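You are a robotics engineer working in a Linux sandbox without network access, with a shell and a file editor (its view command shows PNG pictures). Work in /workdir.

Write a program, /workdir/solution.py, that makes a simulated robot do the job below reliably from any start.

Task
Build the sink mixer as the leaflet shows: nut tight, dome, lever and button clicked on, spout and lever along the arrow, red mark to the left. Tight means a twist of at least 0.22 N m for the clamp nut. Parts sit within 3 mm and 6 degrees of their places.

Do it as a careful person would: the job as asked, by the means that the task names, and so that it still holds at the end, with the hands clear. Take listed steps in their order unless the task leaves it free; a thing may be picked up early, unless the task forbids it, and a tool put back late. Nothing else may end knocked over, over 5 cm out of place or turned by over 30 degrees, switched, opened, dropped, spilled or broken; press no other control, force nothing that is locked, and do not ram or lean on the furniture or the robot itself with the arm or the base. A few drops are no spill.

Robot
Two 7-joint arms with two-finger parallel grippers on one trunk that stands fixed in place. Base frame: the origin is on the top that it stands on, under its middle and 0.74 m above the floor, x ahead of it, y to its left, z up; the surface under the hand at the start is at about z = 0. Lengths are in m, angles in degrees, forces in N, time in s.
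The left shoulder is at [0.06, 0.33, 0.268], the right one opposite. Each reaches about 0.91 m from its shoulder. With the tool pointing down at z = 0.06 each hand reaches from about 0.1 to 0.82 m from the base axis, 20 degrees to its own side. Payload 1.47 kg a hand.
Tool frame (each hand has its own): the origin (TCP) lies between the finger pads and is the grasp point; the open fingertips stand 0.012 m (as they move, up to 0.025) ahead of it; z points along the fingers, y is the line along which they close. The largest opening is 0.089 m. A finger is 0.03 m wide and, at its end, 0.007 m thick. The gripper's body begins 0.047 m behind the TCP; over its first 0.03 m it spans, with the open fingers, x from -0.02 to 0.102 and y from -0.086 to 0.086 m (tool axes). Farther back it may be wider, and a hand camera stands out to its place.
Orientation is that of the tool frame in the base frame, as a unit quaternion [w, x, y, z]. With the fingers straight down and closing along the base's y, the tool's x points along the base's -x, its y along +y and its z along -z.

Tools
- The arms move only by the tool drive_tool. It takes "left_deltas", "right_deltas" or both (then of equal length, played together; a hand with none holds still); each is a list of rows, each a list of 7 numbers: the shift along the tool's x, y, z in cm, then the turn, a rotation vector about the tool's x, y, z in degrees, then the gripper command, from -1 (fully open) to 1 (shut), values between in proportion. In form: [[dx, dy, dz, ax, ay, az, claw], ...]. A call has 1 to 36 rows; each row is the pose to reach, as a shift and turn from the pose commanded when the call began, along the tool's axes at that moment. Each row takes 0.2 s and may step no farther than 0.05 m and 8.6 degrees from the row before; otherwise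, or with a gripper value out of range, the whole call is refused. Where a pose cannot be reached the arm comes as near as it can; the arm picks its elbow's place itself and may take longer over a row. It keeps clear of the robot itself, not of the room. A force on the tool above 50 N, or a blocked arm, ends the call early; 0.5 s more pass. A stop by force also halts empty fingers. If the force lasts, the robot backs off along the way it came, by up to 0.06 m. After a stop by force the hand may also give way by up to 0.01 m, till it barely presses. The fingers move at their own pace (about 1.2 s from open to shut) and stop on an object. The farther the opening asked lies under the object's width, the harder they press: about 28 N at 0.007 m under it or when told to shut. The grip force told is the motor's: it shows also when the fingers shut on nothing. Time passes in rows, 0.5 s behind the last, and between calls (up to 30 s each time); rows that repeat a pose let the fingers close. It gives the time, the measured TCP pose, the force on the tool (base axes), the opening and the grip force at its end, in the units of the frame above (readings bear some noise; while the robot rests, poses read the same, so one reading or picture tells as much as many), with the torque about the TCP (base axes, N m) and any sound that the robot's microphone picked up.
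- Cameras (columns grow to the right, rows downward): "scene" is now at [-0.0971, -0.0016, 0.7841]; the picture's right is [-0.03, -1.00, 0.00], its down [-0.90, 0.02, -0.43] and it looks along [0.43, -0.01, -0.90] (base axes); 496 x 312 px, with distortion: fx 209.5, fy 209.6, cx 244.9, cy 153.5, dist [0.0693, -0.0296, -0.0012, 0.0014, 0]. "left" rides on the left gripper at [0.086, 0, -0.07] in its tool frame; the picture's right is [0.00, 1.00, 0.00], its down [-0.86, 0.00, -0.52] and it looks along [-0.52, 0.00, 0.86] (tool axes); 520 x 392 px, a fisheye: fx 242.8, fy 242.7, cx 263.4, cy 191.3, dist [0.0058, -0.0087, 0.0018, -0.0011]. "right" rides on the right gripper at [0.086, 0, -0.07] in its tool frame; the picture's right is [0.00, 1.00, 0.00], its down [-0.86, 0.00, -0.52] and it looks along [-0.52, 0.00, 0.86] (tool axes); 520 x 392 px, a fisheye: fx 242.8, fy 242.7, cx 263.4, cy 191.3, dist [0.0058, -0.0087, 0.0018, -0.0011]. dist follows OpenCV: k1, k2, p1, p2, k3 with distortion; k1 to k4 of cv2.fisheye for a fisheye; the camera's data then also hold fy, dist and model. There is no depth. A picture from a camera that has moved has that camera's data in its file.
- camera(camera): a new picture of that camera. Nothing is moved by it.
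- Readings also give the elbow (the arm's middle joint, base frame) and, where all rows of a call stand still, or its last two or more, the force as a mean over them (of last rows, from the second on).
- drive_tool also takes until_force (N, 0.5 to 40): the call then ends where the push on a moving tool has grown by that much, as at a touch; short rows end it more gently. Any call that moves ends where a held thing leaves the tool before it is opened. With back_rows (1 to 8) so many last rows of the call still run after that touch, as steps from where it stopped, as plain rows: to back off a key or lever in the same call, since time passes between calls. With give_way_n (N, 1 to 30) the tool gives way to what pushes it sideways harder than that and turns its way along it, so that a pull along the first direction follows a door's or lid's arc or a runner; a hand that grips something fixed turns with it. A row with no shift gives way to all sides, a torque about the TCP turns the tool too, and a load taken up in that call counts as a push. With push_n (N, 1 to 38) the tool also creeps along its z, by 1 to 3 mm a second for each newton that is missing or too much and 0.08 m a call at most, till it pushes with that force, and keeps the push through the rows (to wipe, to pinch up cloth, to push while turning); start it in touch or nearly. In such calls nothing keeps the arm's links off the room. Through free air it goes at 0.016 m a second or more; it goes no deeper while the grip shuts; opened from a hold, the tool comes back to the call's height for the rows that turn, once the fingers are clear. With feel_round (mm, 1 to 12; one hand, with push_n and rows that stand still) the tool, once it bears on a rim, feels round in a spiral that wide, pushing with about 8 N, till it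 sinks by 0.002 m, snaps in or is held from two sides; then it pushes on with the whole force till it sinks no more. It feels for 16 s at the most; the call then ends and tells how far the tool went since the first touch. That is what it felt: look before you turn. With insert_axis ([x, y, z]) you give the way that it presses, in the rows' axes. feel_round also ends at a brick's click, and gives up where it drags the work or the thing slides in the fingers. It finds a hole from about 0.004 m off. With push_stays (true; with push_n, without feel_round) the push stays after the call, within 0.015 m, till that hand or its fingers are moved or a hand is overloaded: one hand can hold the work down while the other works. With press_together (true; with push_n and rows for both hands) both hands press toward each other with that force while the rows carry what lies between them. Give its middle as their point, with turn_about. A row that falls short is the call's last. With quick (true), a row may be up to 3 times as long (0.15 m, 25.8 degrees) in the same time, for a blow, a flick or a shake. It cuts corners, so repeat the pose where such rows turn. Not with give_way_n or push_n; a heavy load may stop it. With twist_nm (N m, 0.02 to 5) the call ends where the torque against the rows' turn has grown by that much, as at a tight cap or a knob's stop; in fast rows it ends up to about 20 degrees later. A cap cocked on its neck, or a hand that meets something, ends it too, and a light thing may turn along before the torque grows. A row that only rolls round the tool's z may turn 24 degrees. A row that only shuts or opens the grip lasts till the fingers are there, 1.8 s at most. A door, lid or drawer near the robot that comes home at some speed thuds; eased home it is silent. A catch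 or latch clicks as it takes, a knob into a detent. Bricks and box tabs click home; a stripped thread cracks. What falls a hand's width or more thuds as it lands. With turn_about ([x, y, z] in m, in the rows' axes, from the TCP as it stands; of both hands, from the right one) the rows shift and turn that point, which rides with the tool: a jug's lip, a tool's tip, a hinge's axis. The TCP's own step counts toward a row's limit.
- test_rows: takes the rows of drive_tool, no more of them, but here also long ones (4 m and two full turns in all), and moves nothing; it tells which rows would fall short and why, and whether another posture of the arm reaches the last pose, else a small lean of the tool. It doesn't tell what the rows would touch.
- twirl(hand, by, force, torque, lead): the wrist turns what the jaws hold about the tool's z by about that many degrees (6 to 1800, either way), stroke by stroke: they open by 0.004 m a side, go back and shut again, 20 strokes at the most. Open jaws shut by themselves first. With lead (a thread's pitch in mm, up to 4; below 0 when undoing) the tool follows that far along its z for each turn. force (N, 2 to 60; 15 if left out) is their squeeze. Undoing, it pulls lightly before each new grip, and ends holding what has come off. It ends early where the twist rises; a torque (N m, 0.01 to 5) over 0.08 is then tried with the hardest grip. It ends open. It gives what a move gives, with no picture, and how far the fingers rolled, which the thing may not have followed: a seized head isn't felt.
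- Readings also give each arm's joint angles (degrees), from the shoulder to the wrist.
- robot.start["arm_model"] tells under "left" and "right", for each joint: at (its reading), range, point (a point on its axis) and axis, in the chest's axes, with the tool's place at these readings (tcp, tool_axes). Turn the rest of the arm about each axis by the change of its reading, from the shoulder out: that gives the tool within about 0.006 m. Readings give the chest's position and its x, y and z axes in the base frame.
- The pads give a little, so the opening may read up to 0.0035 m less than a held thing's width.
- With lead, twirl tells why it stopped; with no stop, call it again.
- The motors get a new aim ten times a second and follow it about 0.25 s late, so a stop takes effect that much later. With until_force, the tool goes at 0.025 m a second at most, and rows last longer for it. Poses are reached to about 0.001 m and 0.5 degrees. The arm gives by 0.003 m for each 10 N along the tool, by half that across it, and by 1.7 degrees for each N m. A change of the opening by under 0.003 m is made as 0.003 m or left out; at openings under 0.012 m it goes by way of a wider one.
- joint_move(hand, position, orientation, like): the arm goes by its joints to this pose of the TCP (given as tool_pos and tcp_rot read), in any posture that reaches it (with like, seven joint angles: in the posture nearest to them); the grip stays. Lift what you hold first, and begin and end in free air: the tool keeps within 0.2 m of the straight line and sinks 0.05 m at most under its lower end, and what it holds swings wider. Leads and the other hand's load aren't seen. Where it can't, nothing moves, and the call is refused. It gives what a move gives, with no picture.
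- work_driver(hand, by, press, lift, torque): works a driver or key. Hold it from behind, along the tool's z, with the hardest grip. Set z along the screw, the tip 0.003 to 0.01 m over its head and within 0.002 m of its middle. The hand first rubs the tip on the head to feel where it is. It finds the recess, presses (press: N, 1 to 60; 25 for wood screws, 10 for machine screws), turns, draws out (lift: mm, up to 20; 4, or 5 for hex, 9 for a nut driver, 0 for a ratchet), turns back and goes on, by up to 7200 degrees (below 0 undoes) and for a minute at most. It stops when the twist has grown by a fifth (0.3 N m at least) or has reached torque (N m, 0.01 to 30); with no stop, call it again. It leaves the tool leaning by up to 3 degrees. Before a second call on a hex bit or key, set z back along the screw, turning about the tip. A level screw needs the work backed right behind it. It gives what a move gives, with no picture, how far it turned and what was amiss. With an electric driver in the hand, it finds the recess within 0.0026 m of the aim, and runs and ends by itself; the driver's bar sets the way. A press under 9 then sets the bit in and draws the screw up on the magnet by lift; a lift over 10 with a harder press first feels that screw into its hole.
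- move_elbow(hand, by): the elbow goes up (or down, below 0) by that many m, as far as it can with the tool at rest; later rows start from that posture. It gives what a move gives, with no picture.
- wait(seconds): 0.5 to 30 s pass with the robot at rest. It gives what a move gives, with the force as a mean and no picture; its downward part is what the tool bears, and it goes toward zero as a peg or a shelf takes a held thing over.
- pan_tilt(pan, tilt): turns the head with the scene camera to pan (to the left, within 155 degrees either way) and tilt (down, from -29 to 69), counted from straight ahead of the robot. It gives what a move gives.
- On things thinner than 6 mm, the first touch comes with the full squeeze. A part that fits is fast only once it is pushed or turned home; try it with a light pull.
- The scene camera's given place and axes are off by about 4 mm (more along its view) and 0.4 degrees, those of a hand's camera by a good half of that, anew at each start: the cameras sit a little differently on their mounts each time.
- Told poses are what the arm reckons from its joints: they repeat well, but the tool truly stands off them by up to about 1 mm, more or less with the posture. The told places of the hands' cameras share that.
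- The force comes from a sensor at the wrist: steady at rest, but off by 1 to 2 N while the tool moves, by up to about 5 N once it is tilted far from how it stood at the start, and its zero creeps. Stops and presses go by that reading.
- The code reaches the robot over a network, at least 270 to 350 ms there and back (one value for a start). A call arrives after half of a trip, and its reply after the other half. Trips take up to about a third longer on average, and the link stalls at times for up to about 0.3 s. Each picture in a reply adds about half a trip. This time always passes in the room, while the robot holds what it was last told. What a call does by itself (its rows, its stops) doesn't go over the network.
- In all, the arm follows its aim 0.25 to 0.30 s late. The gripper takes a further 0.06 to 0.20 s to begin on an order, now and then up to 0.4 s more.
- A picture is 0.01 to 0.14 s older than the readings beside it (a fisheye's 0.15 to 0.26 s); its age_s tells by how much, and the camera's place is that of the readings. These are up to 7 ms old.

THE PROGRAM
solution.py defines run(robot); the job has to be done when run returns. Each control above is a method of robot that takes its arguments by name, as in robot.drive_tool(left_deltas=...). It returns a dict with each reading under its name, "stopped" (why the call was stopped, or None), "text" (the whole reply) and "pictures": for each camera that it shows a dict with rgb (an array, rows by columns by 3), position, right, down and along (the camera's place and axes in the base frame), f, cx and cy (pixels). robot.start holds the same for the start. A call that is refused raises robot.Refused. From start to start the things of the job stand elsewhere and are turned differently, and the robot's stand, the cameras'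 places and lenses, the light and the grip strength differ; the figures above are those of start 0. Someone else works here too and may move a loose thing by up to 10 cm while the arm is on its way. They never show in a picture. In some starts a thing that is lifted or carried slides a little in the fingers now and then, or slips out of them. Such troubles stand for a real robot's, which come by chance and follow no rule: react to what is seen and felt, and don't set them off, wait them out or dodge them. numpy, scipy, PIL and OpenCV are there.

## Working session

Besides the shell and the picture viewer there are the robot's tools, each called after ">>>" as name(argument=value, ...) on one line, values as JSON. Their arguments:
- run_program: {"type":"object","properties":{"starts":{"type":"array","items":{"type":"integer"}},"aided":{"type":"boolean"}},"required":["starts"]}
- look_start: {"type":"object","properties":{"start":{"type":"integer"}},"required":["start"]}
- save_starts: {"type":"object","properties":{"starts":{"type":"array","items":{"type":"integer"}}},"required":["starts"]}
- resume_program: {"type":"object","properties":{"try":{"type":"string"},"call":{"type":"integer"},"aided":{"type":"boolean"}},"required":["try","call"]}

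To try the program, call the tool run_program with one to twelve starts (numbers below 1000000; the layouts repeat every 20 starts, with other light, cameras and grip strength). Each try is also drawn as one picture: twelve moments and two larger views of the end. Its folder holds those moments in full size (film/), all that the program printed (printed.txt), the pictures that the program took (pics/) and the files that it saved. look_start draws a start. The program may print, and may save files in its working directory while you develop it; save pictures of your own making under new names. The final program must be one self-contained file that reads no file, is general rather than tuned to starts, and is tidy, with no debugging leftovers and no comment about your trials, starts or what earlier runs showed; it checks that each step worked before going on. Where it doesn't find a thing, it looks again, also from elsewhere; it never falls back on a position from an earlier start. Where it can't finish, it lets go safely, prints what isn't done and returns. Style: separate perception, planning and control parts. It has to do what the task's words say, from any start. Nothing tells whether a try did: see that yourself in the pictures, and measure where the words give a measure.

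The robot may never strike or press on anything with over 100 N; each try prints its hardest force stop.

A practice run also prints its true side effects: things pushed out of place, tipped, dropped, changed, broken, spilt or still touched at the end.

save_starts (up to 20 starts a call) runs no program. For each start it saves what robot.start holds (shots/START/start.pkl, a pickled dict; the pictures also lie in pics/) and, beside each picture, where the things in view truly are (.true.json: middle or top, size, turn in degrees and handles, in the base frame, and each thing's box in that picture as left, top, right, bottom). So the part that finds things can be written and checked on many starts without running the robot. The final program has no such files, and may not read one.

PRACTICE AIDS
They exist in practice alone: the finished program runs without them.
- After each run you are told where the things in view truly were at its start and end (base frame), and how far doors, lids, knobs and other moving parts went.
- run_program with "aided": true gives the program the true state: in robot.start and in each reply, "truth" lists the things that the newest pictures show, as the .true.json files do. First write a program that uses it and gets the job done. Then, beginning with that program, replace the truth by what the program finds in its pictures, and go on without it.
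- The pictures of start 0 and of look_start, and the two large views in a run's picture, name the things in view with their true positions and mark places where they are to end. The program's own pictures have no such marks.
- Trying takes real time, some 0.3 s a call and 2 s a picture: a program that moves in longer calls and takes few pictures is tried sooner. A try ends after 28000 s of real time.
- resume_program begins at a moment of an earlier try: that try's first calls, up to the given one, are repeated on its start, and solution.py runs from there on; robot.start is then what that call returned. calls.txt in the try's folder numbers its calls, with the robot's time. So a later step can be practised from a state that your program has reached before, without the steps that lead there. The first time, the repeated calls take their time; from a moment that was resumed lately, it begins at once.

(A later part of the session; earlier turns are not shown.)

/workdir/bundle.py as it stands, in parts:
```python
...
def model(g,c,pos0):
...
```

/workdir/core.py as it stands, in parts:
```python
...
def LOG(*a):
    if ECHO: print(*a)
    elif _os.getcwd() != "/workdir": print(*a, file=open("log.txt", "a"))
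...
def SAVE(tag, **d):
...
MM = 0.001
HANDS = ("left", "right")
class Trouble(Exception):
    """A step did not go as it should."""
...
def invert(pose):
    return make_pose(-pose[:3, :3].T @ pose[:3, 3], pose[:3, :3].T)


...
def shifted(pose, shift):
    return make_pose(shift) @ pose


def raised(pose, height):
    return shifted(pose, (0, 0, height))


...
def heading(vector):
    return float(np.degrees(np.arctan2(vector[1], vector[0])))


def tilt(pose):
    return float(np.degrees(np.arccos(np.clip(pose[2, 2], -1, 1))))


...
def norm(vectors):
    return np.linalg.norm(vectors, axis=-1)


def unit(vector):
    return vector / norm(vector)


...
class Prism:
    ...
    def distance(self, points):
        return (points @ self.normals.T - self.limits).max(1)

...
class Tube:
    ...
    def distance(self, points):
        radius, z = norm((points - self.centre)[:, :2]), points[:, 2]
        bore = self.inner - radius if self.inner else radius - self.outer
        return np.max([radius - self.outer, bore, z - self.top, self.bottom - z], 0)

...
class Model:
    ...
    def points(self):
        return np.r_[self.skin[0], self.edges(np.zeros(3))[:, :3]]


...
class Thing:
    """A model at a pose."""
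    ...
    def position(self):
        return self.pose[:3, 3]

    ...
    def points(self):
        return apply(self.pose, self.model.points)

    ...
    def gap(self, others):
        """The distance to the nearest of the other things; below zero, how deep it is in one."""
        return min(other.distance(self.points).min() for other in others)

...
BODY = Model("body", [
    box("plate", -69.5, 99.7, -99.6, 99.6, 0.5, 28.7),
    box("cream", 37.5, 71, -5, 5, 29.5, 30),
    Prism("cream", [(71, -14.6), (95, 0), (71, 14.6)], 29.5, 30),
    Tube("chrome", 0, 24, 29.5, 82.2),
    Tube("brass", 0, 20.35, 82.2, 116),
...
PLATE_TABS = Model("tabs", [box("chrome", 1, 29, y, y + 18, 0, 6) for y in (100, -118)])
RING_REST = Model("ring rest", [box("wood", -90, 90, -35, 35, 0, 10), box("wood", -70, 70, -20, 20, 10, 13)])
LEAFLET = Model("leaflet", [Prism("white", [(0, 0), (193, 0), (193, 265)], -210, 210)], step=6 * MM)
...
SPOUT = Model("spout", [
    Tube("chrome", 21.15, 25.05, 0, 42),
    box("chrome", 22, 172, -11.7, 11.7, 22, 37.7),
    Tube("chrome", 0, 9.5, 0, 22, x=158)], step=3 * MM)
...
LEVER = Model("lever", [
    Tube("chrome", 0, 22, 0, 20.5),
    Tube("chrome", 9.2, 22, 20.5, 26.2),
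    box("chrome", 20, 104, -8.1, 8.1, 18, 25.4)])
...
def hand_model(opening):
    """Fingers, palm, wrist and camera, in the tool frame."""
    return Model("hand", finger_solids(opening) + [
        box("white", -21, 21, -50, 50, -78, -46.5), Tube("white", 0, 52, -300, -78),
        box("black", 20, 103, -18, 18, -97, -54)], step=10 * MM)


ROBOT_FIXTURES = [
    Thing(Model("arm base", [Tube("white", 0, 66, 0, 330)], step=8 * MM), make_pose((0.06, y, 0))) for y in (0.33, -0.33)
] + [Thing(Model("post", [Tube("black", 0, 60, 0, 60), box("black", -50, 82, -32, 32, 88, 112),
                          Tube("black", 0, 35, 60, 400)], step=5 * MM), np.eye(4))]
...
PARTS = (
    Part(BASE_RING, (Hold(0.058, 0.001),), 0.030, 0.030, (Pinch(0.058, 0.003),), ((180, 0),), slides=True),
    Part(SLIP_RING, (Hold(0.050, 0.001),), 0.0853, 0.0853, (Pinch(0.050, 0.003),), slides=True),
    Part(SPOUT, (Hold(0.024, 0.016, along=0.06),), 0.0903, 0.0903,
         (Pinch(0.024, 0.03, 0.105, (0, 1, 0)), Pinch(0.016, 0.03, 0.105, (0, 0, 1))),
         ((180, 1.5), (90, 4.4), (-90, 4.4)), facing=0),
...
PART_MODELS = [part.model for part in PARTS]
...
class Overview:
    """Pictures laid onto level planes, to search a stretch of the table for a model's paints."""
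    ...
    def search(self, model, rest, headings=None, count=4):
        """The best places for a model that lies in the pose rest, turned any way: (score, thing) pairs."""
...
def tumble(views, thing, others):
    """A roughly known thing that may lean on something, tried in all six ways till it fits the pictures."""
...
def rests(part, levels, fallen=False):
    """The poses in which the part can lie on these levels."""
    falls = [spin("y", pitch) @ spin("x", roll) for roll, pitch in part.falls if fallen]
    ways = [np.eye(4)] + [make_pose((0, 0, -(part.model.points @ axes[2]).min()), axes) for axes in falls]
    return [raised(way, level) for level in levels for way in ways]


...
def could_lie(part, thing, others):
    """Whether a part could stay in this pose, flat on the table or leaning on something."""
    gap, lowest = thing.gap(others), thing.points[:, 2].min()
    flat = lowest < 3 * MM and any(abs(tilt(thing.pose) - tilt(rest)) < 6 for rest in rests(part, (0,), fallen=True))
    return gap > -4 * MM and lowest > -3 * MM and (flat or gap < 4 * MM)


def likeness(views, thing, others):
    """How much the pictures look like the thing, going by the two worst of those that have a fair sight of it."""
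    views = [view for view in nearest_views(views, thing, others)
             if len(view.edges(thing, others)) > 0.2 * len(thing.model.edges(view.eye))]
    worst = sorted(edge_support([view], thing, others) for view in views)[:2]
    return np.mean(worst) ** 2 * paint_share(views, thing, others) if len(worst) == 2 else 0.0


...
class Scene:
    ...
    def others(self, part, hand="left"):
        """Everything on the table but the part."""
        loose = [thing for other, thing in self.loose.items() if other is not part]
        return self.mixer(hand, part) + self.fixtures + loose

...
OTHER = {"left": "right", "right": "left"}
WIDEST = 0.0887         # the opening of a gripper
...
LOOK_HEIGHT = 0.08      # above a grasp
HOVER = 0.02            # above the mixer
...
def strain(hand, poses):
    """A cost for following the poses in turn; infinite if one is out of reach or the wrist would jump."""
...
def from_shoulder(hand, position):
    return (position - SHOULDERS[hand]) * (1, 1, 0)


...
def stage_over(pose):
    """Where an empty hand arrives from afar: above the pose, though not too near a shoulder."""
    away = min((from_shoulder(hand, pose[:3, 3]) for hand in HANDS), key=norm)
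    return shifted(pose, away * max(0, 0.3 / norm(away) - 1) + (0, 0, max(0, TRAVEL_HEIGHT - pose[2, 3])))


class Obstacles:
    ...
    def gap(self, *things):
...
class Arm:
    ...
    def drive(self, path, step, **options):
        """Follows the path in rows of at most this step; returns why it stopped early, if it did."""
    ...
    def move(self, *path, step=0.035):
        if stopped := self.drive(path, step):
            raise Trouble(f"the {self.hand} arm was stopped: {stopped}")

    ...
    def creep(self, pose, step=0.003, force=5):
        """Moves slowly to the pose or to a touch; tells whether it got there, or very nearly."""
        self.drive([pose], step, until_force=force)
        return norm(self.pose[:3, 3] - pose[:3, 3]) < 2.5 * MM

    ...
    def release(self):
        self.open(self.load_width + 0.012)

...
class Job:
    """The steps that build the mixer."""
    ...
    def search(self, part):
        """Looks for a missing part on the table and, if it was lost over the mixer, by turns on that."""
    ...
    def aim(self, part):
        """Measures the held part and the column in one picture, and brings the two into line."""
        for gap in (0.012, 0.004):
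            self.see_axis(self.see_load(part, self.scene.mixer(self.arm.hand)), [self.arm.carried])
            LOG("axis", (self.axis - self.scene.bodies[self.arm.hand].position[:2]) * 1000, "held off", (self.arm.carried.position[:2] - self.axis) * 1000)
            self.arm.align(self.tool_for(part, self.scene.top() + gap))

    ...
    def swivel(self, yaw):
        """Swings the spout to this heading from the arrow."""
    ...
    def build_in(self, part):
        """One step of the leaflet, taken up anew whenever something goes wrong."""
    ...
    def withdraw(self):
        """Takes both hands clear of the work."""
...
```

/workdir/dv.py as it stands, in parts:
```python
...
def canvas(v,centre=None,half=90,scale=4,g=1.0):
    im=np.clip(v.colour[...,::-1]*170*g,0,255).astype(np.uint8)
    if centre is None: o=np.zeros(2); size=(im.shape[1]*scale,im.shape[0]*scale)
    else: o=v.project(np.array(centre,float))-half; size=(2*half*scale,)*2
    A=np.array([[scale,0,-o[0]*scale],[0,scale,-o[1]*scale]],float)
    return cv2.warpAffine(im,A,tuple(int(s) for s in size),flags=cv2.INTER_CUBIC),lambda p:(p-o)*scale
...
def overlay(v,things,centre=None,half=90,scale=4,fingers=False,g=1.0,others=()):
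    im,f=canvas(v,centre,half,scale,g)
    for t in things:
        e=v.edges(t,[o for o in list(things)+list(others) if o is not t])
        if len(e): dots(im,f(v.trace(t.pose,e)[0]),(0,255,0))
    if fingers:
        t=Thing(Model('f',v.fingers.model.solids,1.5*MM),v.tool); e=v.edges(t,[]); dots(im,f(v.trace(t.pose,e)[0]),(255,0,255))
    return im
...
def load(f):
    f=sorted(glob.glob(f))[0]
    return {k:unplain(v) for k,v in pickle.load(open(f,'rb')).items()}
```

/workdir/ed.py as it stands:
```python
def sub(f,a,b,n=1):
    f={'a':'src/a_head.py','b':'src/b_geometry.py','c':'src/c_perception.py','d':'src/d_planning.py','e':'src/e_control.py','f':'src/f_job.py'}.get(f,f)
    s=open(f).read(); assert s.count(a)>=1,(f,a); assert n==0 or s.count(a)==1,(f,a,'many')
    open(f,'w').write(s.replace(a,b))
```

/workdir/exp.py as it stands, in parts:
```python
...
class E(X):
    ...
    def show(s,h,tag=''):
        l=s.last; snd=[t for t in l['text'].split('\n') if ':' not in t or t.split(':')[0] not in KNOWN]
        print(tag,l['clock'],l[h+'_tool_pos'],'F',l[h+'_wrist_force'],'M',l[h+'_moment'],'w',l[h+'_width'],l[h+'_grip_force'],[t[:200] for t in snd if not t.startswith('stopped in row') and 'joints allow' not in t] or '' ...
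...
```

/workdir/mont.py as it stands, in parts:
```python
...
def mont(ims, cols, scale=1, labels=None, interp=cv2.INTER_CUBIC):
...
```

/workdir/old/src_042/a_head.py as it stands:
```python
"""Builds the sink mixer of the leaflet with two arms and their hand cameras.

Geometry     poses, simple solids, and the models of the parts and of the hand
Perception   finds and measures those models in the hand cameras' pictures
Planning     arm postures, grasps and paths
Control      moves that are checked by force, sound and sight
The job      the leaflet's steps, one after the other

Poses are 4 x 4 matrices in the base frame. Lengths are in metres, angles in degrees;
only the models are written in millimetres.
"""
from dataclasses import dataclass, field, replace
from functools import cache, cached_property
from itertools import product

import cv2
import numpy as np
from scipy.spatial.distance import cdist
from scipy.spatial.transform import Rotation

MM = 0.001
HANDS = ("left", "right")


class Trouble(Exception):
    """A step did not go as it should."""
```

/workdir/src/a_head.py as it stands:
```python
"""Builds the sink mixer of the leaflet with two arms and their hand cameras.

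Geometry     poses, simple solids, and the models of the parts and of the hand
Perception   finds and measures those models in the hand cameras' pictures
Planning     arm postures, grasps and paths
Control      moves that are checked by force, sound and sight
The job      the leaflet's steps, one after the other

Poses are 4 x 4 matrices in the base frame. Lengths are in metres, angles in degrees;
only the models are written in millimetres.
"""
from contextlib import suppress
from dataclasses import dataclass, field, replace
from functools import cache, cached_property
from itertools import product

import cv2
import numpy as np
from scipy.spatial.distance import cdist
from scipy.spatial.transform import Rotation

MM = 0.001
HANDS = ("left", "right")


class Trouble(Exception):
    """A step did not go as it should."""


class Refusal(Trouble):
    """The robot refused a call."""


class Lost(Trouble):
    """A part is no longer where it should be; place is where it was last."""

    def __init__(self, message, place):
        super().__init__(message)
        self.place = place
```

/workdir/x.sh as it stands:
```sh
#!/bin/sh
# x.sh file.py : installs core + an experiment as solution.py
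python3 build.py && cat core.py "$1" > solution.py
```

```bash
cd /workdir && grep -n -i "above 50\|overload\|blocked\|force on the tool [^c]" runs/056_start715/log.txt | cut -c1-280 | head -14; grep -n "DROP\|TROUBLE" runs/056_start715/log.txt runs/056_start717/log.txt | cut -c1-150
```

```text
179:   l drive 311.7 [359.2   3.4 168.5] e [0. 0. 0.] w 0.0403 F [2.9 2.1 2.5]  ['stops so far: 1, the hardest at 50 N', 'stopped in row 3 (left hand): the force on the tool passed its limit at 50 N (the readings are from after the stop); the commanded']
180:   l drive 312.9 [359.2   3.3 168.5] e [0. 0. 0.] w 0.0403 F [ 0.9 -0.3 -0.3]  ['stops so far: 2, the hardest at 57 N', 'stopped in row 3 (left hand): the force on the tool passed its limit at 57 N (the readings are from after the stop); the commanded']
181:   l drive 314.3 [359.2   3.4 168.5] e [0. 0. 0.] w 0.0403 F [ 0.4 -0.7 -0.5]  ['stops so far: 3, the hardest at 57 N', 'stopped in row 3 (left hand): the force on the tool passed its limit at 55 N (the readings are from after the stop); the commanded']
182:   l drive 315.5 [359.2   3.4 168.6] e [0. 0. 0.] w 0.0403 F [ 0.6 -0.2 -0.6]  ['stops so far: 4, the hardest at 57 N', 'stopped in row 3 (left hand): the force on the tool passed its limit at 56 N (the readings are from after the stop); the commanded']
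183:   l drive 316.8 [359.2   3.5 168.6] e [0. 0. 0.] w 0.0403 F [ 0.3 -1.  -0.5]  ['stops so far: 5, the hardest at 57 N', 'stopped in row 3 (left hand): the force on the tool passed its limit at 54 N (the readings are from after the stop); the commanded']
184:   l drive 318.1 [359.3   3.7 168.8] e [0. 0. 0.] w 0.0403 F [ 0.  -1.  -0.5]  ['stops so far: 6, the hardest at 60 N', 'stopped in row 3 (left hand): the force on the tool passed its limit at 60 N (the readings are from after the stop); the commanded']
187:   l drive 320.6 [359.2   3.7 168.8] e [0. 0. 0.] w 0.0403 F [ 0.5 -0.8 -0.7]  ['stops so far: 7, the hardest at 60 N', 'stopped in row 2 (left hand): the force on the tool passed its limit at 57 N (the readings are from after the stop); the commanded']
189:   l drive 323.0 [363.1   3.6 176.6] e [0. 0. 0.] w 0.0 F [ 2.2 -0.8  3.2]  ['stops so far: 8, the hardest at 63 N', 'stopped in row 2 (left hand): the force on the tool passed its limit at 63 N (the readings are from after the stop); the commanded']
951:   r drive 1609.8 [233.   23.2 102.6] e [0. 0. 0.] w 0.0338 F [-1.5  0.6  0.8]  ['stops so far: 9, the hardest at 66 N', 'stopped in row 3 (right hand): the force on the tool passed its limit at 66 N (the readings are from after the stop); the commande']
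952:TROUBLE the right arm was stopped: stopped in row 3 (right hand): the force on the tool passed its limit at 66 N (the readings are from after the stop); the commanded pose is now the measured one
964:   l drive 1655.4 [234.8   9.4 102.7] e [0. 0. 0.] w 0.0239 F [-2.   3.   2.3]  ['stops so far: 10, the hardest at 66 N', 'stopped in row 3 (left hand): the force on the tool passed its limit at 55 N (the readings are from after the stop); the commanded']
965:TROUBLE the left arm was stopped: stopped in row 3 (left hand): the force on the tool passed its limit at 55 N (the readings are from after the stop); the commanded pose is now the measured one
runs/056_start715/log.txt:178:TROUBLE the slip ring slipped out of the fingers
runs/056_start715/log.txt:185:TROUBLE the left arm could not rise
runs/056_start715/log.txt:191:TROUBLE the left arm could not rise
runs/056_start715/log.txt:214:DROP cartridge [ 59.53  -7.24 165.1 ]
runs/056_start715/log.txt:216:TROUBLE dropped
runs/056_start715/log.txt:223:TROUBLE the cartridge does not show on the mixer
runs/056_start715/log.txt:505:DROP lever [  57.22 -157.69   25.4 ]
runs/056_start715/log.txt:507:TROUBLE dropped
runs/056_start715/log.txt:658:DROP button [-23.51 -71.36 205.21]
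runs/056_start715/log.txt:660:TROUBLE dropped
runs/056_start715/log.txt:667:TROUBLE the button does not show on the mixer
runs/056_start715/log.txt:777:TROUBLE there is no room to grasp the button
runs/056_start715/log.txt:904:TROUBLE the fingers did not shut on the button
runs/056_start715/log.txt:927:TROUBLE the fingers did not shut on the button
runs/056_start715/log.txt:952:TROUBLE the right arm was stopped: stopped in row 3 (right hand): the force on the tool passed its limit at 66 N (the re
runs/056_start715/log.txt:965:TROUBLE the left arm was stopped: stopped in row 3 (left hand): the force on the tool passed its limit at 55 N (the read
runs/056_start715/log.txt:1075:TROUBLE there is no room to grasp the button
runs/056_start715/log.txt:1240:TROUBLE the button slipped out of the fingers
runs/056_start717/log.txt:65:DROP base ring [-21.83   6.28 174.9 ]
runs/056_start717/log.txt:67:TROUBLE dropped
runs/056_start717/log.txt:74:TROUBLE the base ring does not show on the mixer
runs/056_start717/log.txt:177:TROUBLE the base ring was not found
runs/056_start717/log.txt:183:TROUBLE the base ring does not show on the mixer
runs/056_start717/log.txt:360:TROUBLE the base ring was not found
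runs/056_start717/log.txt:366:TROUBLE the base ring does not show on the mixer
runs/056_start717/log.txt:478:TROUBLE the base ring was not found
runs/056_start717/log.txt:484:TROUBLE the base ring does not show on the mixer
runs/056_start717/log.txt:585:TROUBLE the base ring was not found
runs/056_start717/log.txt:591:TROUBLE the base ring does not show on the mixer
```

```bash
cd /workdir && sed -n 160,200p runs/056_start715/log.txt | grep -v "^cand" | cut -c1-235; echo ....; sed -n 940,968p runs/056_start715/log.txt | grep -v "^cand" | cut -c1-200
```

```text
again slip ring 0.63 0.63
closely slip ring [0.02 0.37 0.   0.   0.   0.  ]
   test every row is in reach
   l drive 292.0 [219.3 160.1  57.2] e [-0.21  0.14 -0.17] w 0.0688 F [-0.3  0.   0. ]  
again slip ring 0.71 0.71
closely slip ring [-0.11  0.24  0.    0.    0.    0.  ]
   l drive 294.4 [219.4 159.7  44.7] e [ 0.  -0.5 -0.2] w 0.0688 F [-0.1 -0.1  0. ] {'until_force': 5} 
   l drive 296.7 [219.5 159.7  44.9] e [ 0.1 -0.5  0. ] w 0.0498 F [ 0.  -0.1  0.2]  
   l drive 301.5 [359.7   1.5 191.4] e [ 0.19 -0.49 -0.5 ] w 0.0498 F [-0.1 -0.1  0.1]  
held slip ring [0.57 0.57] [ 0.09  0.22 -0.07 -0.03 -0.23 -0.  ] [-0.15  0.19  0.13 -0.02 -0.74 -0.  ]
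axis [-0.16 -0.04] held off [ 0.23 -0.61]
   l drive 304.6 [359.3   2.1 183.2] e [-0.13 -0.13 -0.65] w 0.0498 F [ 0.   0.1 -0.1]  
held slip ring [0.55 0.56] [-0.04  0.02 -0.03 -0.02 -0.14 -0.  ] [-0.43  0.03  0.4  -0.01 -0.62 -0.  ]
axis [-0.07 -0.05] held off [-0.31 -0.02]
   l drive 307.7 [359.6   2.1 175.7] e [ 0.1  -0.16 -0.1 ] w 0.0498 F [ 0.   0.1 -0.4]  
   l drive 310.3 [358.2   1.2 163.8] e [0. 0. 0.] w 0.0445 F [-1.7 -2.   0.6] {'until_force': 8} ["stopped in row 9 (left hand): the force on the tool changed by as much as was asked; the commanded pose now lies on the row's line"]
TROUBLE the slip ring slipped out of the fingers
   l drive 311.7 [359.2   3.4 168.5] e [0. 0. 0.] w 0.0403 F [2.9 2.1 2.5]  ['stops so far: 1, the hardest at 50 N', 'stopped in row 3 (left hand): the force on the tool passed its limit at 50 N (the readings are from after the stop); 
   l drive 312.9 [359.2   3.3 168.5] e [0. 0. 0.] w 0.0403 F [ 0.9 -0.3 -0.3]  ['stops so far: 2, the hardest at 57 N', 'stopped in row 3 (left hand): the force on the tool passed its limit at 57 N (the readings are from after the stop
   l drive 314.3 [359.2   3.4 168.5] e [0. 0. 0.] w 0.0403 F [ 0.4 -0.7 -0.5]  ['stops so far: 3, the hardest at 57 N', 'stopped in row 3 (left hand): the force on the tool passed its limit at 55 N (the readings are from after the stop
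   l drive 315.5 [359.2   3.4 168.6] e [0. 0. 0.] w 0.0403 F [ 0.6 -0.2 -0.6]  ['stops so far: 4, the hardest at 57 N', 'stopped in row 3 (left hand): the force on the tool passed its limit at 56 N (the readings are from after the stop
   l drive 316.8 [359.2   3.5 168.6] e [0. 0. 0.] w 0.0403 F [ 0.3 -1.  -0.5]  ['stops so far: 5, the hardest at 57 N', 'stopped in row 3 (left hand): the force on the tool passed its limit at 54 N (the readings are from after the stop
   l drive 318.1 [359.3   3.7 168.8] e [0. 0. 0.] w 0.0403 F [ 0.  -1.  -0.5]  ['stops so far: 6, the hardest at 60 N', 'stopped in row 3 (left hand): the force on the tool passed its limit at 60 N (the readings are from after the stop
TROUBLE the left arm could not rise
   l drive 319.4 [359.3   3.7 168.8] e [  0.   -0.  -16.2] w 0.0403 F [ 12.2 -14.3 -34.7]  ['stops so far: 6, the hardest at 60 N']
   l drive 320.6 [359.2   3.7 168.8] e [0. 0. 0.] w 0.0403 F [ 0.5 -0.8 -0.7]  ['stops so far: 7, the hardest at 60 N', 'stopped in row 2 (left hand): the force on the tool passed its limit at 57 N (the readings are from after the stop
   l drive 321.8 [359.2   3.6 168.9] e [  0.   -0.1 -16.1] w 0.0403 F [ 12.3 -13.4 -34.4]  ['stops so far: 7, the hardest at 60 N']
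   l drive 323.0 [363.1   3.6 176.6] e [0. 0. 0.] w 0.0 F [ 2.2 -0.8  3.2]  ['stops so far: 8, the hardest at 63 N', 'stopped in row 2 (left hand): the force on the tool passed its limit at 63 N (the readings are from after the stop); 
   l drive 324.7 [392.8  40.6 177.4] e [-3.68 -0.22 -7.6 ] w 0.0 F [ 0.3 -0.1 -0.2]  ['stops so far: 8, the hardest at 63 N']
TROUBLE the left arm could not rise
   l drive 325.9 [393.3  41.1 184.9] e [ 0.5  0.5 -0.1] w 0.0 F [ 0.1  0.2 -0.2]  ['stops so far: 8, the hardest at 63 N']
   l drive 328.2 [393.3  41.1 184.8] e [ 0.5  0.5 -0.2] w 0.0889 F [-0.1  0.1 -0.4]  ['stops so far: 8, the hardest at 63 N']
   l drive 329.9 [360.9   0.6 184.9] e [ 0.24  0.61 -0.1 ] w 0.0889 F [ 0.1 -0.1  0. ]  ['stops so far: 8, the hardest at 63 N']
   l drive 333.0 [361.1   0.7 184.5] e [ 0.44  0.71 -0.5 ] w 0.0889 F [ 0.3  0.2 -0.1]  ['stops so far: 8, the hardest at 63 N']
seated slip ring [0.61 0.64] [ 0.26  0.01  0.81  0.06  0.27 -0.  ] [ 0.26  0.01  0.81  0.06  0.27 -0.  ] 0.65
RECOVERED
plan cartridge left yaw 60 lean 0 turn -60  cost 4.3
   l drive 340.4 [360.7   0.4 279.4] e [ 0.04  0.41 -0.6 ] w 0.0889 F [ 0.5  0.  -0.3]  ['stops so far: 8, the hardest at 63 N']
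   l drive 342.1 [360.5   0.4 279.7] e [-0.16  0.41 -0.3 ] w 0.0422 F [ 0.1  0.  -0.1]  ['stops so far: 8, the hardest at 63 N']
....
closely button [  12.07   -9.97    0.     -0.      0.   -168.75]
plan button right yaw -11 lean 15 turn None  cost 7.6
   l drive 1597.4 [218.3   1.1 280.5] e [0.24 0.49 0.5 ] w 0.0338 F [ 0.2  0.5 -0.3]  ['stops so far: 8, the hardest at 63 N']
   l joint 1600.6 [304.8 503.4 319.8] e [-0.01 -0.01 -0.2 ] w 0.0338 F [ 0.4  0.5 -0.4]  ['stops so far: 8, the hardest at 63 N']
   l drive 1601.9 [300.5 499.9 319.8] e [ 0.5 -0.1 -0.2] w 0.0338 F [ 0.1  0.8 -0.1]  ['stops so far: 8, the hardest at 63 N']
   r joint 1605.2 [230.3  14.1 279.9] e [ 0.42  0.42 -0.1 ] w 0.0338 F [-0.5  0.8  0.2]  ['stops so far: 8, the hardest at 63 N']
   r drive 1607.3 [230.2  13.7 113.9] e [ 0.32  0.02 -0.43] w 0.0338 F [-0.7  1.   0.2]  ['stops so far: 8, the hardest at 63 N']
again button 0.39 0.4
closely button [-0.13  0.9   0.    0.   -0.    0.  ]
   test every row is in reach
   r drive 1609.8 [233.   23.2 102.6] e [0. 0. 0.] w 0.0338 F [-1.5  0.6  0.8]  ['stops so far: 9, the hardest at 66 N', 'stopped in row 3 (right hand): the force on the tool passed its limit at 66 N 
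TROUBLE the right arm was stopped: stopped in row 3 (right hand): the force on the tool passed its limit at 66 N (the readings are from after the stop); the commanded pose is now the measured one
plan button left yaw -26 lean 15 turn None relay cost 21.2
   r drive 1642.0 [235.6  22.3 279.3] e [ 2.6 -0.9 -0.7] w 0.0338 F [-0.7  0.5 -0.2]  ['stops so far: 9, the hardest at 66 N']
   r joint 1645.2 [ 304.1 -503.6  320.1] e [-0.71 -0.19  0.1 ] w 0.0338 F [-0.6  0.6 -0.2]  ['stops so far: 9, the hardest at 66 N']
   r drive 1646.5 [ 300.6 -499.9  319.7] e [ 0.6  0.1 -0.3] w 0.0338 F [-0.6  0.7 -0.1]  ['stops so far: 9, the hardest at 66 N']
   l drive 1647.8 [300.5 500.  319.8] e [ 0.5  0.  -0.2] w 0.0239 F [ 0.1  0.8 -0.3]  ['stops so far: 9, the hardest at 66 N']
   l joint 1650.9 [230.3  16.7 279.8] e [-0.4   0.54 -0.2 ] w 0.0239 F [ 0.3  0.5 -0.1]  ['stops so far: 9, the hardest at 66 N']
   l drive 1653.0 [230.2  15.8 118.4] e [-0.5  -0.36  0.07] w 0.0239 F [0.3 0.6 0. ]  ['stops so far: 9, the hardest at 66 N']
again button 0.38 0.39
closely button [-0.77  1.34  0.    0.    0.   -0.01]
   test every row is in reach
   l drive 1655.4 [234.8   9.4 102.7] e [0. 0. 0.] w 0.0239 F [-2.   3.   2.3]  ['stops so far: 10, the hardest at 66 N', 'stopped in row 3 (left hand): the force on the tool passed its limit at 55 N 
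TROUBLE the left arm was stopped: stopped in row 3 (left hand): the force on the tool passed its limit at 55 N (the readings are from after the stop); the commanded pose is now the measured one
   l drive 1657.7 [236.4   8.2 279.8] e [ 1.6 -1.2 -0.2] w 0.0239 F [ 0.3  0.5 -0.2]  ['stops so far: 10, the hardest at 66 N']
   l drive 1659.6 [236.5   8.1 279.7] e [ 1.7 -1.3 -0.3] w 0.0889 F [ 0.2  0.5 -0.5]  ['stops so far: 10, the hardest at 66 N']
   l joint 1666.3 [420.5 250.2 279.7] e [ 0.5  0.2 -0.3] w 0.0889 F [ 0.   0.5 -0.1]  ['stops so far: 10, the hardest at 66 N']
```

```bash
cd /workdir && ls runs/056_start713/*check_cart* runs/056_start715/*slip* | head -30; cat t19.py; cat mont.py
```

```text
runs/056_start713/027_check_cartridge.pkl
runs/056_start713/029_check_cartridge.pkl
runs/056_start713/031_check_cartridge.pkl
runs/056_start713/033_check_cartridge.pkl
runs/056_start713/035_check_cartridge.pkl
runs/056_start715/006_look_slip_ring.pkl
runs/056_start715/007_look_slip_ring.pkl
runs/056_start715/008_held_slip_ring.pkl
runs/056_start715/009_held_slip_ring.pkl
runs/056_start715/010_check_slip_ring.pkl
runs/056_start715/016_look_slip_ring.pkl
runs/056_start715/017_look_slip_ring.pkl
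runs/056_start715/018_held_slip_ring.pkl
runs/056_start715/019_held_slip_ring.pkl
runs/056_start715/020_check_slip_ring.pkl
import sys,time
from dv import *
import core
P={p.model.name:p for p in PARTS}
ims=[]
for pat in sys.argv[1:]:
  for f in sorted(glob.glob(pat)):
    d=load(f); e=d['expected']; part=P[e.model.name]; t0=time.time()
    top=max(o.points[:,2].max() for o in d['others']); home=[p.home for p in PARTS if p.model is e.model]; home=min(home,key=lambda h:abs(h-e.position[2]))
    t=measure_seated(d['views'],e,d['others'],max(0.01,top-home))
    print(f.split('start')[1][:7],e.model.name,t and (offset(e.pose,t.pose).round(1),round(edge_support(d['views'],t,d['others']),2),round(t.gap(d['others'])*1000,1)),int(time.time()-t0),flush=True)
    if t: ims+=[cv2.resize(overlay(v,[t],e.middle,110,2,others=d['others']),(215,215),interpolation=cv2.INTER_AREA) for v in d['views']]
if ims: cv2.imwrite('v/show.png',mont(ims[:12],6,1,['']*12))
import sys, cv2, numpy as np
def mont(ims, cols, scale=1, labels=None, interp=cv2.INTER_CUBIC):
    ims=[cv2.resize(i,None,fx=scale,fy=scale,interpolation=interp) if scale!=1 else i.copy() for i in ims]
    h=max(i.shape[0] for i in ims); w=max(i.shape[1] for i in ims)
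    rows=(len(ims)+cols-1)//cols
    out=np.zeros((rows*h,cols*w,3),np.uint8)
    for k,i in enumerate(ims):
        if i.ndim==2: i=cv2.cvtColor(i,cv2.COLOR_GRAY2BGR)
        r,c=divmod(k,cols)
        out[r*h:r*h+i.shape[0],c*w:c*w+i.shape[1]]=i
        if labels: cv2.putText(out,str(labels[k]),(c*w+3,r*h+14),cv2.FONT_HERSHEY_SIMPLEX,0.45,(0,255,255),1)
    return out
if __name__=='__main__':
    out=sys.argv[1]; cols=int(sys.argv[2]); sc=float(sys.argv[3]); fs=sys.argv[4:]
    cv2.imwrite(out,mont([cv2.imread(f) for f in fs],cols,sc,[f.split('/')[-1] for f in fs]))
```

```bash
cd /workdir && sed -n '658,$p' runs/056_start715/log.txt | grep -n "^plan\|^swing\|TROUBLE\|^closely\|spout head" | cut -c1-130 | head -60; ls runs/056_start715/*look_button* | head -20
```

```text
3:TROUBLE dropped
10:TROUBLE the button does not show on the mixer
120:TROUBLE there is no room to grasp the button
218:swing left 50 8.8
229:plan button left yaw 46 lean 15 turn None relay cost 14.0
236:closely button [-0.68 -0.27  0.    0.   -0.    0.01]
243:closely button [ 0.58 -0.3   0.    0.    0.   -0.02]
247:TROUBLE the fingers did not shut on the button
248:plan button right yaw -44 lean 15 turn None relay cost 13.2
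258:closely button [ 1.24  1.29  0.    0.   -0.    0.  ]
266:closely button [-0.02 -0.2   0.    0.    0.   -0.  ]
270:TROUBLE the fingers did not shut on the button
271:plan button left yaw 16 lean 15 turn None  cost 4.7
283:closely button [  12.07   -9.97    0.     -0.      0.   -168.75]
284:plan button right yaw -11 lean 15 turn None  cost 7.6
292:closely button [-0.13  0.9   0.    0.   -0.    0.  ]
295:TROUBLE the right arm was stopped: stopped in row 3 (right hand): the force on the tool passed its limit at 66 N (the readings
296:plan button left yaw -26 lean 15 turn None relay cost 21.2
305:closely button [-0.77  1.34  0.    0.    0.   -0.01]
308:TROUBLE the left arm was stopped: stopped in row 3 (left hand): the force on the tool passed its limit at 55 N (the readings a
418:TROUBLE there is no room to grasp the button
526:plan button right yaw -11 lean 30 turn None  cost 12.3
538:closely button [-3.81 -0.78  0.   -0.    0.   -0.  ]
546:closely button [-1.98  1.21  0.   -0.    0.   -0.  ]
554:plan button right yaw -71 lean 0 turn None relay cost 6.9
561:closely button [ 0.14 -2.82  0.   -0.    0.   -0.02]
566:closely button [ 1.01 -0.02  0.   -0.    0.   -0.01]
583:TROUBLE the button slipped out of the fingers
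689:plan button left yaw 7 lean 0 turn None relay cost 9.5
700:closely button [ -0.69   0.08  -1.03   0.01  -0.67 -15.5 ]
701:plan button left yaw 6 lean 0 turn None relay cost 10.0
709:closely button [ 0.12  0.02  0.18  0.03 -0.21 -0.5 ]
716:closely button [-0.26 -0.04 -0.01  0.04 -0.24 -0.5 ]
739:plan button right yaw 75 lean 0 turn 30  cost 2.7
748:closely button [-0.27 -0.85 -0.   -0.   -0.    1.44]
755:closely button [-0.39 -0.62 -0.    0.    0.   -0.59]
798:swing left 0 8.8
818:spout heading -0.2319838996754723
runs/056_start715/058_look_button.pkl
runs/056_start715/059_look_button.pkl
runs/056_start715/065_look_button.pkl
runs/056_start715/066_look_button.pkl
runs/056_start715/067_look_button.pkl
runs/056_start715/068_look_button.pkl
runs/056_start715/069_look_button.pkl
runs/056_start715/070_look_button.pkl
runs/056_start715/071_look_button.pkl
runs/056_start715/076_look_button.pkl
runs/056_start715/077_look_button.pkl
runs/056_start715/078_look_button.pkl
runs/056_start715/079_look_button.pkl
runs/056_start715/084_look_button.pkl
runs/056_start715/085_look_button.pkl
runs/056_start715/086_look_button.pkl
runs/056_start715/089_look_button.pkl
runs/056_start715/090_look_button.pkl
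```

```bash
cd /workdir && python3 - <<'E'
from dv import *
ims=[]
for f in ('027','029','031'):
    d=load(f'runs/056_start713/{f}_check_cartridge.pkl')
    for v in d['views']: ims.append(canvas(v,d['expected'].position+(0,0,0.04),110,1)[0])
cv2.imwrite('v/show.png',mont(ims,6,1))
E
```

```text
(no output)
```

View /workdir/v/show.png

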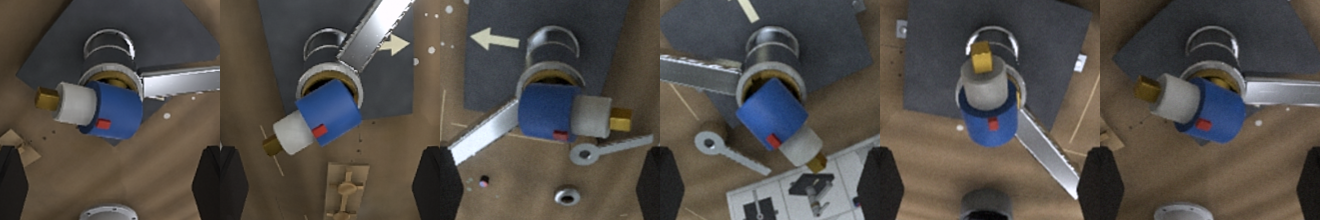

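```bash
cd /workdir && sed -n '875,886p' runs/056_start715/log.txt | cut -c1-170; python3 - <<'E'
from dv import *
ims=[]
for f in ('070','071'):
    d=load(f'runs/056_start715/{f}_look_button.pkl'); v=d['view']; t=d['thing']
    print(f,v.tool[:3,3]*1000,heading(-v.tool[:3,0]),np.degrees(np.arcsin(-v.tool[2,0])),t.position*1000,tilt(t.pose),v.opening)
    for z in (0.114,0.102,0.09,0.07,0.05,0.03):
        H=Thing(hand_model(round(v.opening,3)),raised(v.tool,z-v.tool[2,3]))
        print('  ',z,{o.model.name:round(H.distance(o.points).min()*1000) for o in d['others'] if H.distance(o.points).min()<0.04})
    ims.append(overlay(v,[t]+[o for o in d['others'] if o.model in (SPOUT,LEVER)],None,scale=1))
cv2.imwrite('v/show.png',mont(ims,2,1))
E
```

```text
swing left 50 8.8
   l drive 1445.3 [222.8   3.2 279.7] e [ 0.53  0.8  -0.3 ] w 0.0889 F [0.2 0.7 0. ]  ['stops so far: 8, the hardest at 63 N']
   l drive 1447.2 [222.7   3.1 279.4] e [ 0.43  0.7  -0.6 ] w 0.0426 F [ 0.2  0.6 -0.2]  ['stops so far: 8, the hardest at 63 N']
   l joint 1452.5 [219.8   0.3 280.2] e [0.64 0.27 0.2 ] w 0.0426 F [ 0.1  0.7 -0.3]  ['stops so far: 8, the hardest at 63 N']
   l drive 1454.2 [219.    0.2 192. ] e [-0.16  0.17 -0.44] w 0.0426 F [ 0.4  0.4 -0.1]  ['stops so far: 8, the hardest at 63 N']
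   test every row is in reach
   l drive 1457.6 [218.8   0.2 141.9] e [-0.36  0.17 -0.54] w 0.0426 F [ 0.3  0.6 -0.3] {'until_force': 5} ['stops so far: 8, the hardest at 63 N']
   l drive 1459.1 [218.9   0.1 142. ] e [-0.26  0.07 -0.44] w 0.0285 F [0.5 0.7 0.1]  ['stops so far: 8, the hardest at 63 N']
   l drive 1462.4 [ 270.4 -108.1  141.9] e [ 0.72  0.28 -0.54] w 0.0285 F [ 0.2  0.5 -0.1]  ['stops so far: 8, the hardest at 63 N']
   l drive 1463.9 [ 270.2 -108.1  142. ] e [ 0.52  0.28 -0.44] w 0.0426 F [0.3 0.7 0. ]  ['stops so far: 8, the hardest at 63 N']
   l drive 1465.7 [ 269.5 -108.4  235. ] e [-0.18 -0.02 -0.2 ] w 0.0426 F [ 0.5  0.5 -0.2]  ['stops so far: 8, the hardest at 63 N']
plan button left yaw 46 lean 15 turn None relay cost 14.0
070 [230.2  13.7 113.9] -10.761966396349623 14.924366080101704 [236.58  13.34  16.  ] 179.99999879258172 0.0338
   0.114 {'spout': 39, 'lever': 7, 'post': 34}
   0.102 {'spout': 40, 'lever': -3, 'post': 32}
   0.09 {'body': 39, 'lever': -1, 'post': 29}
   0.07 {'body': 21, 'lever': 4, 'post': 24}
   0.05 {'body': 4, 'lever': 9, 'post': 20}
   0.03 {'body': 4, 'lever': 14, 'post': 16, 'ring rest': 38}
071 [230.2  15.8 118.4] -25.70396858750555 14.707088439655962 [237.58  14.52  16.  ] 179.99999879258172 0.0239
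   0.114 {'lever': 7, 'post': 34}
   0.102 {'lever': -2, 'post': 32}
   0.09 {'body': 36, 'lever': -1, 'post': 32}
   0.07 {'body': 19, 'lever': 4, 'post': 32}
   0.05 {'body': 3, 'lever': 10, 'post': 32}
   0.03 {'body': 3, 'lever': 15, 'post': 32, 'ring rest': 37}
```

View /workdir/v/show.png

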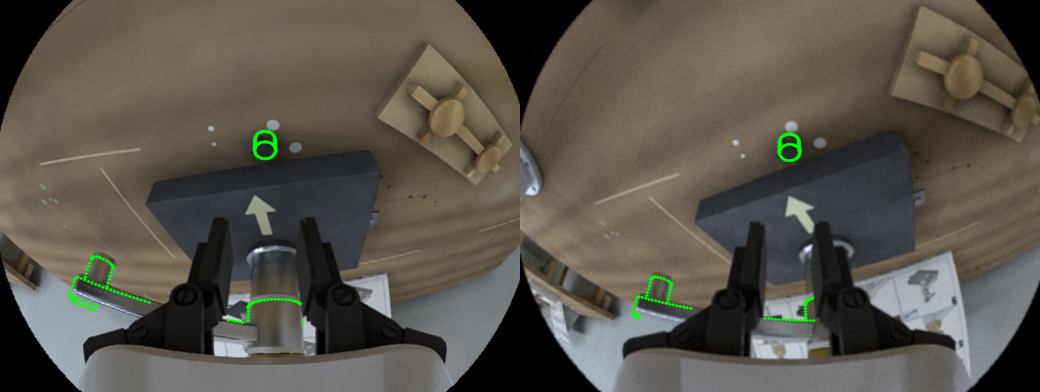

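```bash
cd /workdir && python3 - <<'E'
from ed import sub
sub('d','''        stage = stage_over(grasp)
        halfway = Thing(hand_model(transfer.opening), (stage + raised(grasp, LOOK_HEIGHT)) / 2)
        if obstacles.gap(halfway) > 5 * MM and strain(transfer.hand, [stage, grasp]) < np.inf:
''','''        stage, look = stage_over(grasp), raised(grasp, LOOK_HEIGHT)
        if (strain(transfer.hand, [stage, grasp]) < np.inf and obstacles.lets_pass(transfer.opening, stage, look, 5 * MM)
                and obstacles.lets_pass(transfer.opening, look, grasp, 2.5 * MM)):
''')
sub('d','''            gaps += [thing.model.distance(near).min()] if len(near) else []
        return min(gaps)
''','''            gaps += [thing.model.distance(near).min()] if len(near) else []
        return min(gaps)

    def lets_pass(self, opening, start, end, margin):
        """Whether an empty hand keeps this margin all along a straight way, on which it doesn't turn."""
        shares = np.linspace(0, 1, int(norm((end - start)[:3, 3]) / (8 * MM)) + 2)
        return all(self.gap(Thing(hand_model(opening), start + (end - start) * share)) > margin for share in shares)
''')
sub('d','''        poses = [stage_over(poses[0]), (stage_over(poses[0]) + poses[0]) / 2, *poses]
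        if obstacles.gap(*(Thing(hand_model(WIDEST), pose) for pose in poses)) > HOVER and strain(hand, poses) < 12:
''','''        stage = stage_over(poses[0])
        if (obstacles.gap(*(Thing(hand_model(WIDEST), pose) for pose in poses)) > HOVER
                and obstacles.lets_pass(WIDEST, stage, poses[0], HOVER) and strain(hand, [stage, *poses]) < 12):
''')
sub('d','''                    and obstacles.gap(*(Thing(hand_model(opening), raised(end, z)) for z in (0, 0.05, 0.1))) > room / 2
''','''                    and obstacles.lets_pass(opening, end, raised(end, 0.15), room / 2)
''')
sub('e','''            lost, self.load = self.carried, None
''','''            lost = self.carried
            self.release()
''')
sub('e','''        """Goes straight up; where that keeps ending early, it edges away from the other arm as well."""
        away = unit(from_shoulder(OTHER[self.hand], self.aim[:3, 3]))
        for aside in (0, 0, 0, 0.03, 0.05):
            left = height - self.aim[2, 3]
            if left < MM or not self.drive([shifted(self.aim, aside * away + (0, 0, left))], 0.025):
                return
        raise Trouble(f"the {self.hand} arm could not rise")
''','''        """Goes straight up; if that ends early, it goes on gently and at last edges away from the other arm."""
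        top = raised(self.aim, height - self.aim[2, 3])
        if self.aim[2, 3] < height - MM and self.drive([top], 0.025):
            away = unit(from_shoulder(OTHER[self.hand], top[:3, 3]))
            if not any(self.creep(shifted(top, aside * away), 0.005, force=10) for aside in (0, 0, 0.03, 0.07)):
                raise Trouble(f"the {self.hand} arm could not rise")
''')
sub('e','''            self.move(pose)

    def open''','''            self.move(pose, step=0.025)

    def open''')
sub('f','''        arm.move(raised(grasp, thing.points[:, 2].max() - tips + 0.012))
''','''        if not arm.creep(raised(grasp, thing.points[:, 2].max() - tips + 0.012), step=0.005):
            raise Trouble(f"the hand met something on its way to the {part.model.name}")
''')
sub('c','''class Scene:
''','''def measure_perched(views, part, others):
    """A part that lies on top of the mixer in any way at all; None if none shows there."""
    axis, top = others[0].position[:2], max(thing.points[:, 2].max() for thing in others)
    reach = norm(np.ptp(part.model.points, axis=0)) / 2 + 0.03
    overview = Overview(views, axis - reach, axis + reach, 2 * MM)
    found = [pair for rest in rests(part, (top - 4 * MM,), fallen=True) for pair in overview.search(part.model, rest)]
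    guesses = [thing for _, thing in sorted(found, key=lambda pair: -pair[0])[:5]]
    fits = [fit for guess in guesses if could_lie(part, fit := tumble(views, guess, others), others)]
    best = max(fits, key=lambda fit: likeness(views, fit, others), default=None)
    LOG("perched", part.model.name, best and (round(likeness(views, best, others), 3), (best.middle - np.r_[axis, top]) * 1000, round(tilt(best.pose))))
    return best if best and likeness(views, best, others) > 0.07 else None


class Scene:
''')
E
python3 build.py; cat > t23.py <<'E'
import sys,time
from dv import *
import core
core.ECHO=True
P={p.model.name:p for p in PARTS}
ims=[];labs=[]
for f in sorted(glob.glob('runs/05[1-6]*/*check*.pkl')):
    raw=pickle.load(open(f,'rb'))
    if raw['thing'] is not None: continue
    d=load(f); e=d['expected']; part=P[e.model.name]; t0=time.time()
    print(f[5:8],f.split('start')[1][:7],end=' ')
    t=measure_perched(d['views'],part,d['others'])
    if t: ims+=[cv2.resize(overlay(v,[t],e.middle+(0,0,0.02),110,2,others=d['others']),(160,160),interpolation=cv2.INTER_AREA) for v in d['views'][:1]]; labs.append(f.split('start')[1][:7])
if ims: cv2.imwrite('v/show.png',mont(ims,8,1,labs))
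E
time python3 t23.py
```

```text
051 507/039 perched cartridge (np.float64(0.332), array([-6.12, -0.89, 20.75]), 14)
051 507/041 perched cartridge (np.float64(0.242), array([-5.53, -1.8 , 20.76]), 14)
051 512/060 perched button None
051 518/120 perched lever None
051 518/125 perched lever None
051 518/130 perched lever None
051 518/133 perched lever None
051 518/138 perched lever (np.float64(0.01), array([ 3.8 , -6.07, -9.98]), 30)
051 518/143 perched lever (np.float64(0.007), array([-5.55,  4.55, -4.28]), 64)
051 518/146 perched lever None
051 518/151 perched lever None
051 518/156 perched lever None
056 701/003 perched base ring (np.float64(0.036), array([-49.88,  34.  , -84.05]), 88)
056 701/045 perched nut (np.float64(0.006), array([24.83, -6.82, 13.06]), 53)
056 701/066 perched lever None
056 706/003 perched base ring None
056 710/048 perched cartridge (np.float64(0.007), array([ 2.53, -1.46, -0.73]), 25)
056 713/027 perched cartridge (np.float64(0.344), array([11.53,  3.05, 17.66]), 69)
056 713/029 perched cartridge (np.float64(0.24), array([11.04,  3.11, 17.29]), 71)
056 713/031 perched cartridge (np.float64(0.348), array([10.72,  3.32, 17.41]), 70)
056 713/033 perched cartridge (np.float64(0.351), array([10.96,  3.33, 17.6 ]), 70)
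056 713/035 perched cartridge (np.float64(0.225), array([10.85,  2.9 , 17.23]), 70)
056 715/023 perched cartridge (np.float64(0.011), array([ -0.11, -21.87,  28.76]), 32)
056 715/060 perched button None
056 717/003 perched base ring (np.float64(0.015), array([  8.51,  -2.58, -14.29]), 140)
056 717/006 perched base ring (np.float64(0.002), array([ -8.93, -51.96, -41.87]), 31)
056 717/011 perched base ring (np.float64(0.02), array([  0.13,   2.96, -17.15]), 138)
056 717/014 perched base ring (np.float64(0.003), array([ 32.31, -37.18,  -4.66]), 20)
056 717/017 perched base ring None
real	1m50.746s
user	1m48.739s
sys	0m1.267s
```

```bash
cd /workdir && python3 - <<'E'
from ed import sub
sub('f','''        SAVE("check " + part.model.name, views=views, expected=expected, thing=thing, others=mixer)
''','''        thing = thing or measure_perched(views, part, mixer)
        SAVE("check " + part.model.name, views=views, expected=expected, thing=thing, others=mixer)
''')
E
cat > x7.py <<'E'

def restore(robot, folder, index, look):
    import glob
    robot.start = dict(robot.start, pictures={h: robot.camera(camera=h)["pictures"][h] for h in HANDS})
    job = Job(robot); scene = job.scene
    models = {m.name: m for m in [BODY, PLATE_TABS, RING_REST, LEAFLET] + PART_MODELS + [t.model for t in ROBOT_FIXTURES]}
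    study = _pickle.load(open(folder + "/000_study.pkl", "rb"))
    scene.bodies = {"right": Thing(BODY, study["bodies"][0][2]), "left": Thing(BODY, study["bodies"][1][2])}
    job.arms["left"].camera.error, job.arms["right"].camera.error = study["views"][0][3], study["views"][4][3]
    for arm in job.arms.values(): arm.claw = float(1 - 2 * arm.opening / WIDEST)
    others = [Thing(models[o[1]], o[2]) for o in _pickle.load(open(glob.glob(f"{folder}/{look}_look*")[0], "rb"))["others"]]
    for part, thing in zip(PARTS[:index], others[1:]): scene.built[part] = invert(others[0].pose) @ thing.pose
    scene.fixtures = [t for t in others[1:] if t.model not in PART_MODELS]
    for part in PARTS[index + 1:]: scene.loose[part] = [t for t in others if t.model is part.model][-1]
    return job

def run(robot):
    job = restore(robot, "/workdir/runs/056_start713", 4, "026")
    job.scene.last_seen[PARTS[4]] = job.scene.bodies["left"].position
    job.build_in(PARTS[4]); print("in")
    job.swivel(0); job.withdraw()
E
./x.sh x7.py; ls runs/056_start713 | sed -n 24,29p; sed -n 343,348p runs/056_start713/log.txt | cut -c1-100; t=$(sed -n 345p runs/056_start713/log.txt | awk '{print $3}'); grep -A2 " $t s" runs/056_start713/calls.txt
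```

```text
023_held_slip_ring.pkl
024_check_slip_ring.pkl
025_look_cartridge.pkl
026_look_cartridge.pkl
027_check_cartridge.pkl
028_search_cartridge.pkl
   l drive 539.2 [299.3  49.3 227.6] e [ 0.29 -0.06  0.5 ] w 0.024 F [-0.5 -0.1 -0.9]  
DROP cartridge [ -8.87  -1.13 165.2 ]
   l drive 540.9 [308.4  50.2 227.6] e [-0.06 -0.25  0.2 ] w 0.0356 F [-0.3  0.  -0.5]  
TROUBLE dropped
   l drive 544.2 [308.6  50.5 280.4] e [0.14 0.05 0.4 ] w 0.0356 F [-0.4  0.  -0.5]  
   l joint 547.0 [309.3  50.8 280.3] e [0.61 0.19 0.3 ] w 0.0356 F [-0.5 -0.1 -0.4]  
219 540.9 s drive_tool
220 542.7 s wait
221 544.2 s drive_tool
```

>>> resume_program(try="056_start713", call=220)

```text
start 713: the program ran to its end; ended at 737 s after 77 calls; force stops 0; side effects: none; picture: runs/057_start713/film.png
truly, at the start (base frame, m): base ring middle [0.172, 0.169, 0.005], turned 52.0 degrees; slip ring middle [0.333, 0.385, 0.021], turned -102.0 degrees; swivel spout middle [0.441, 0.274, 0.021], turned 9.0 degrees; slip ring middle [0.315, 0.297, 0.021], turned -102.0 degrees; tap cartridge middle [0.13, 0.028, 0.033], turned 60.0 degrees; clamp nut middle [0.072, -0.2, 0.011], turned 166.0 degrees; dome cover middle [0.391, -0.22, 0.008], turned -48.0 degrees; tap lever middle [0.424, -0.078, 0.014], turned 116.0 degrees; index button middle [0.238, -0.213, 0.008], turned -158.0 degrees; mixer leaflet middle [0.609, 0.05, 0.133], turned -90.0 degrees; ring rest middle [0.324, 0.341, 0.012], turned -102.0 degrees
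truly, at the end (base frame, m): base ring middle [0.31, 0.05, 0.035], turned -3.0 degrees; slip ring middle [0.31, 0.05, 0.135], turned -101.0 degrees; swivel spout middle [0.237, 0.049, 0.109], turned -90.0 degrees; slip ring middle [0.31, 0.05, 0.088], turned -104.0 degrees; tap cartridge middle [0.309, 0.05, 0.149], turned -90.0 degrees; clamp nut middle [0.072, -0.2, 0.011], turned 166.0 degrees; dome cover middle [0.391, -0.22, 0.008], turned -48.0 degrees; tap lever middle [0.424, -0.078, 0.014], turned 116.0 degrees; index button middle [0.238, -0.213, 0.008], turned -158.0 degrees; ring rest middle [0.324, 0.341, 0.012], turned -102.0 degrees
Trying again, as the cartridge does not sit right.
in
```

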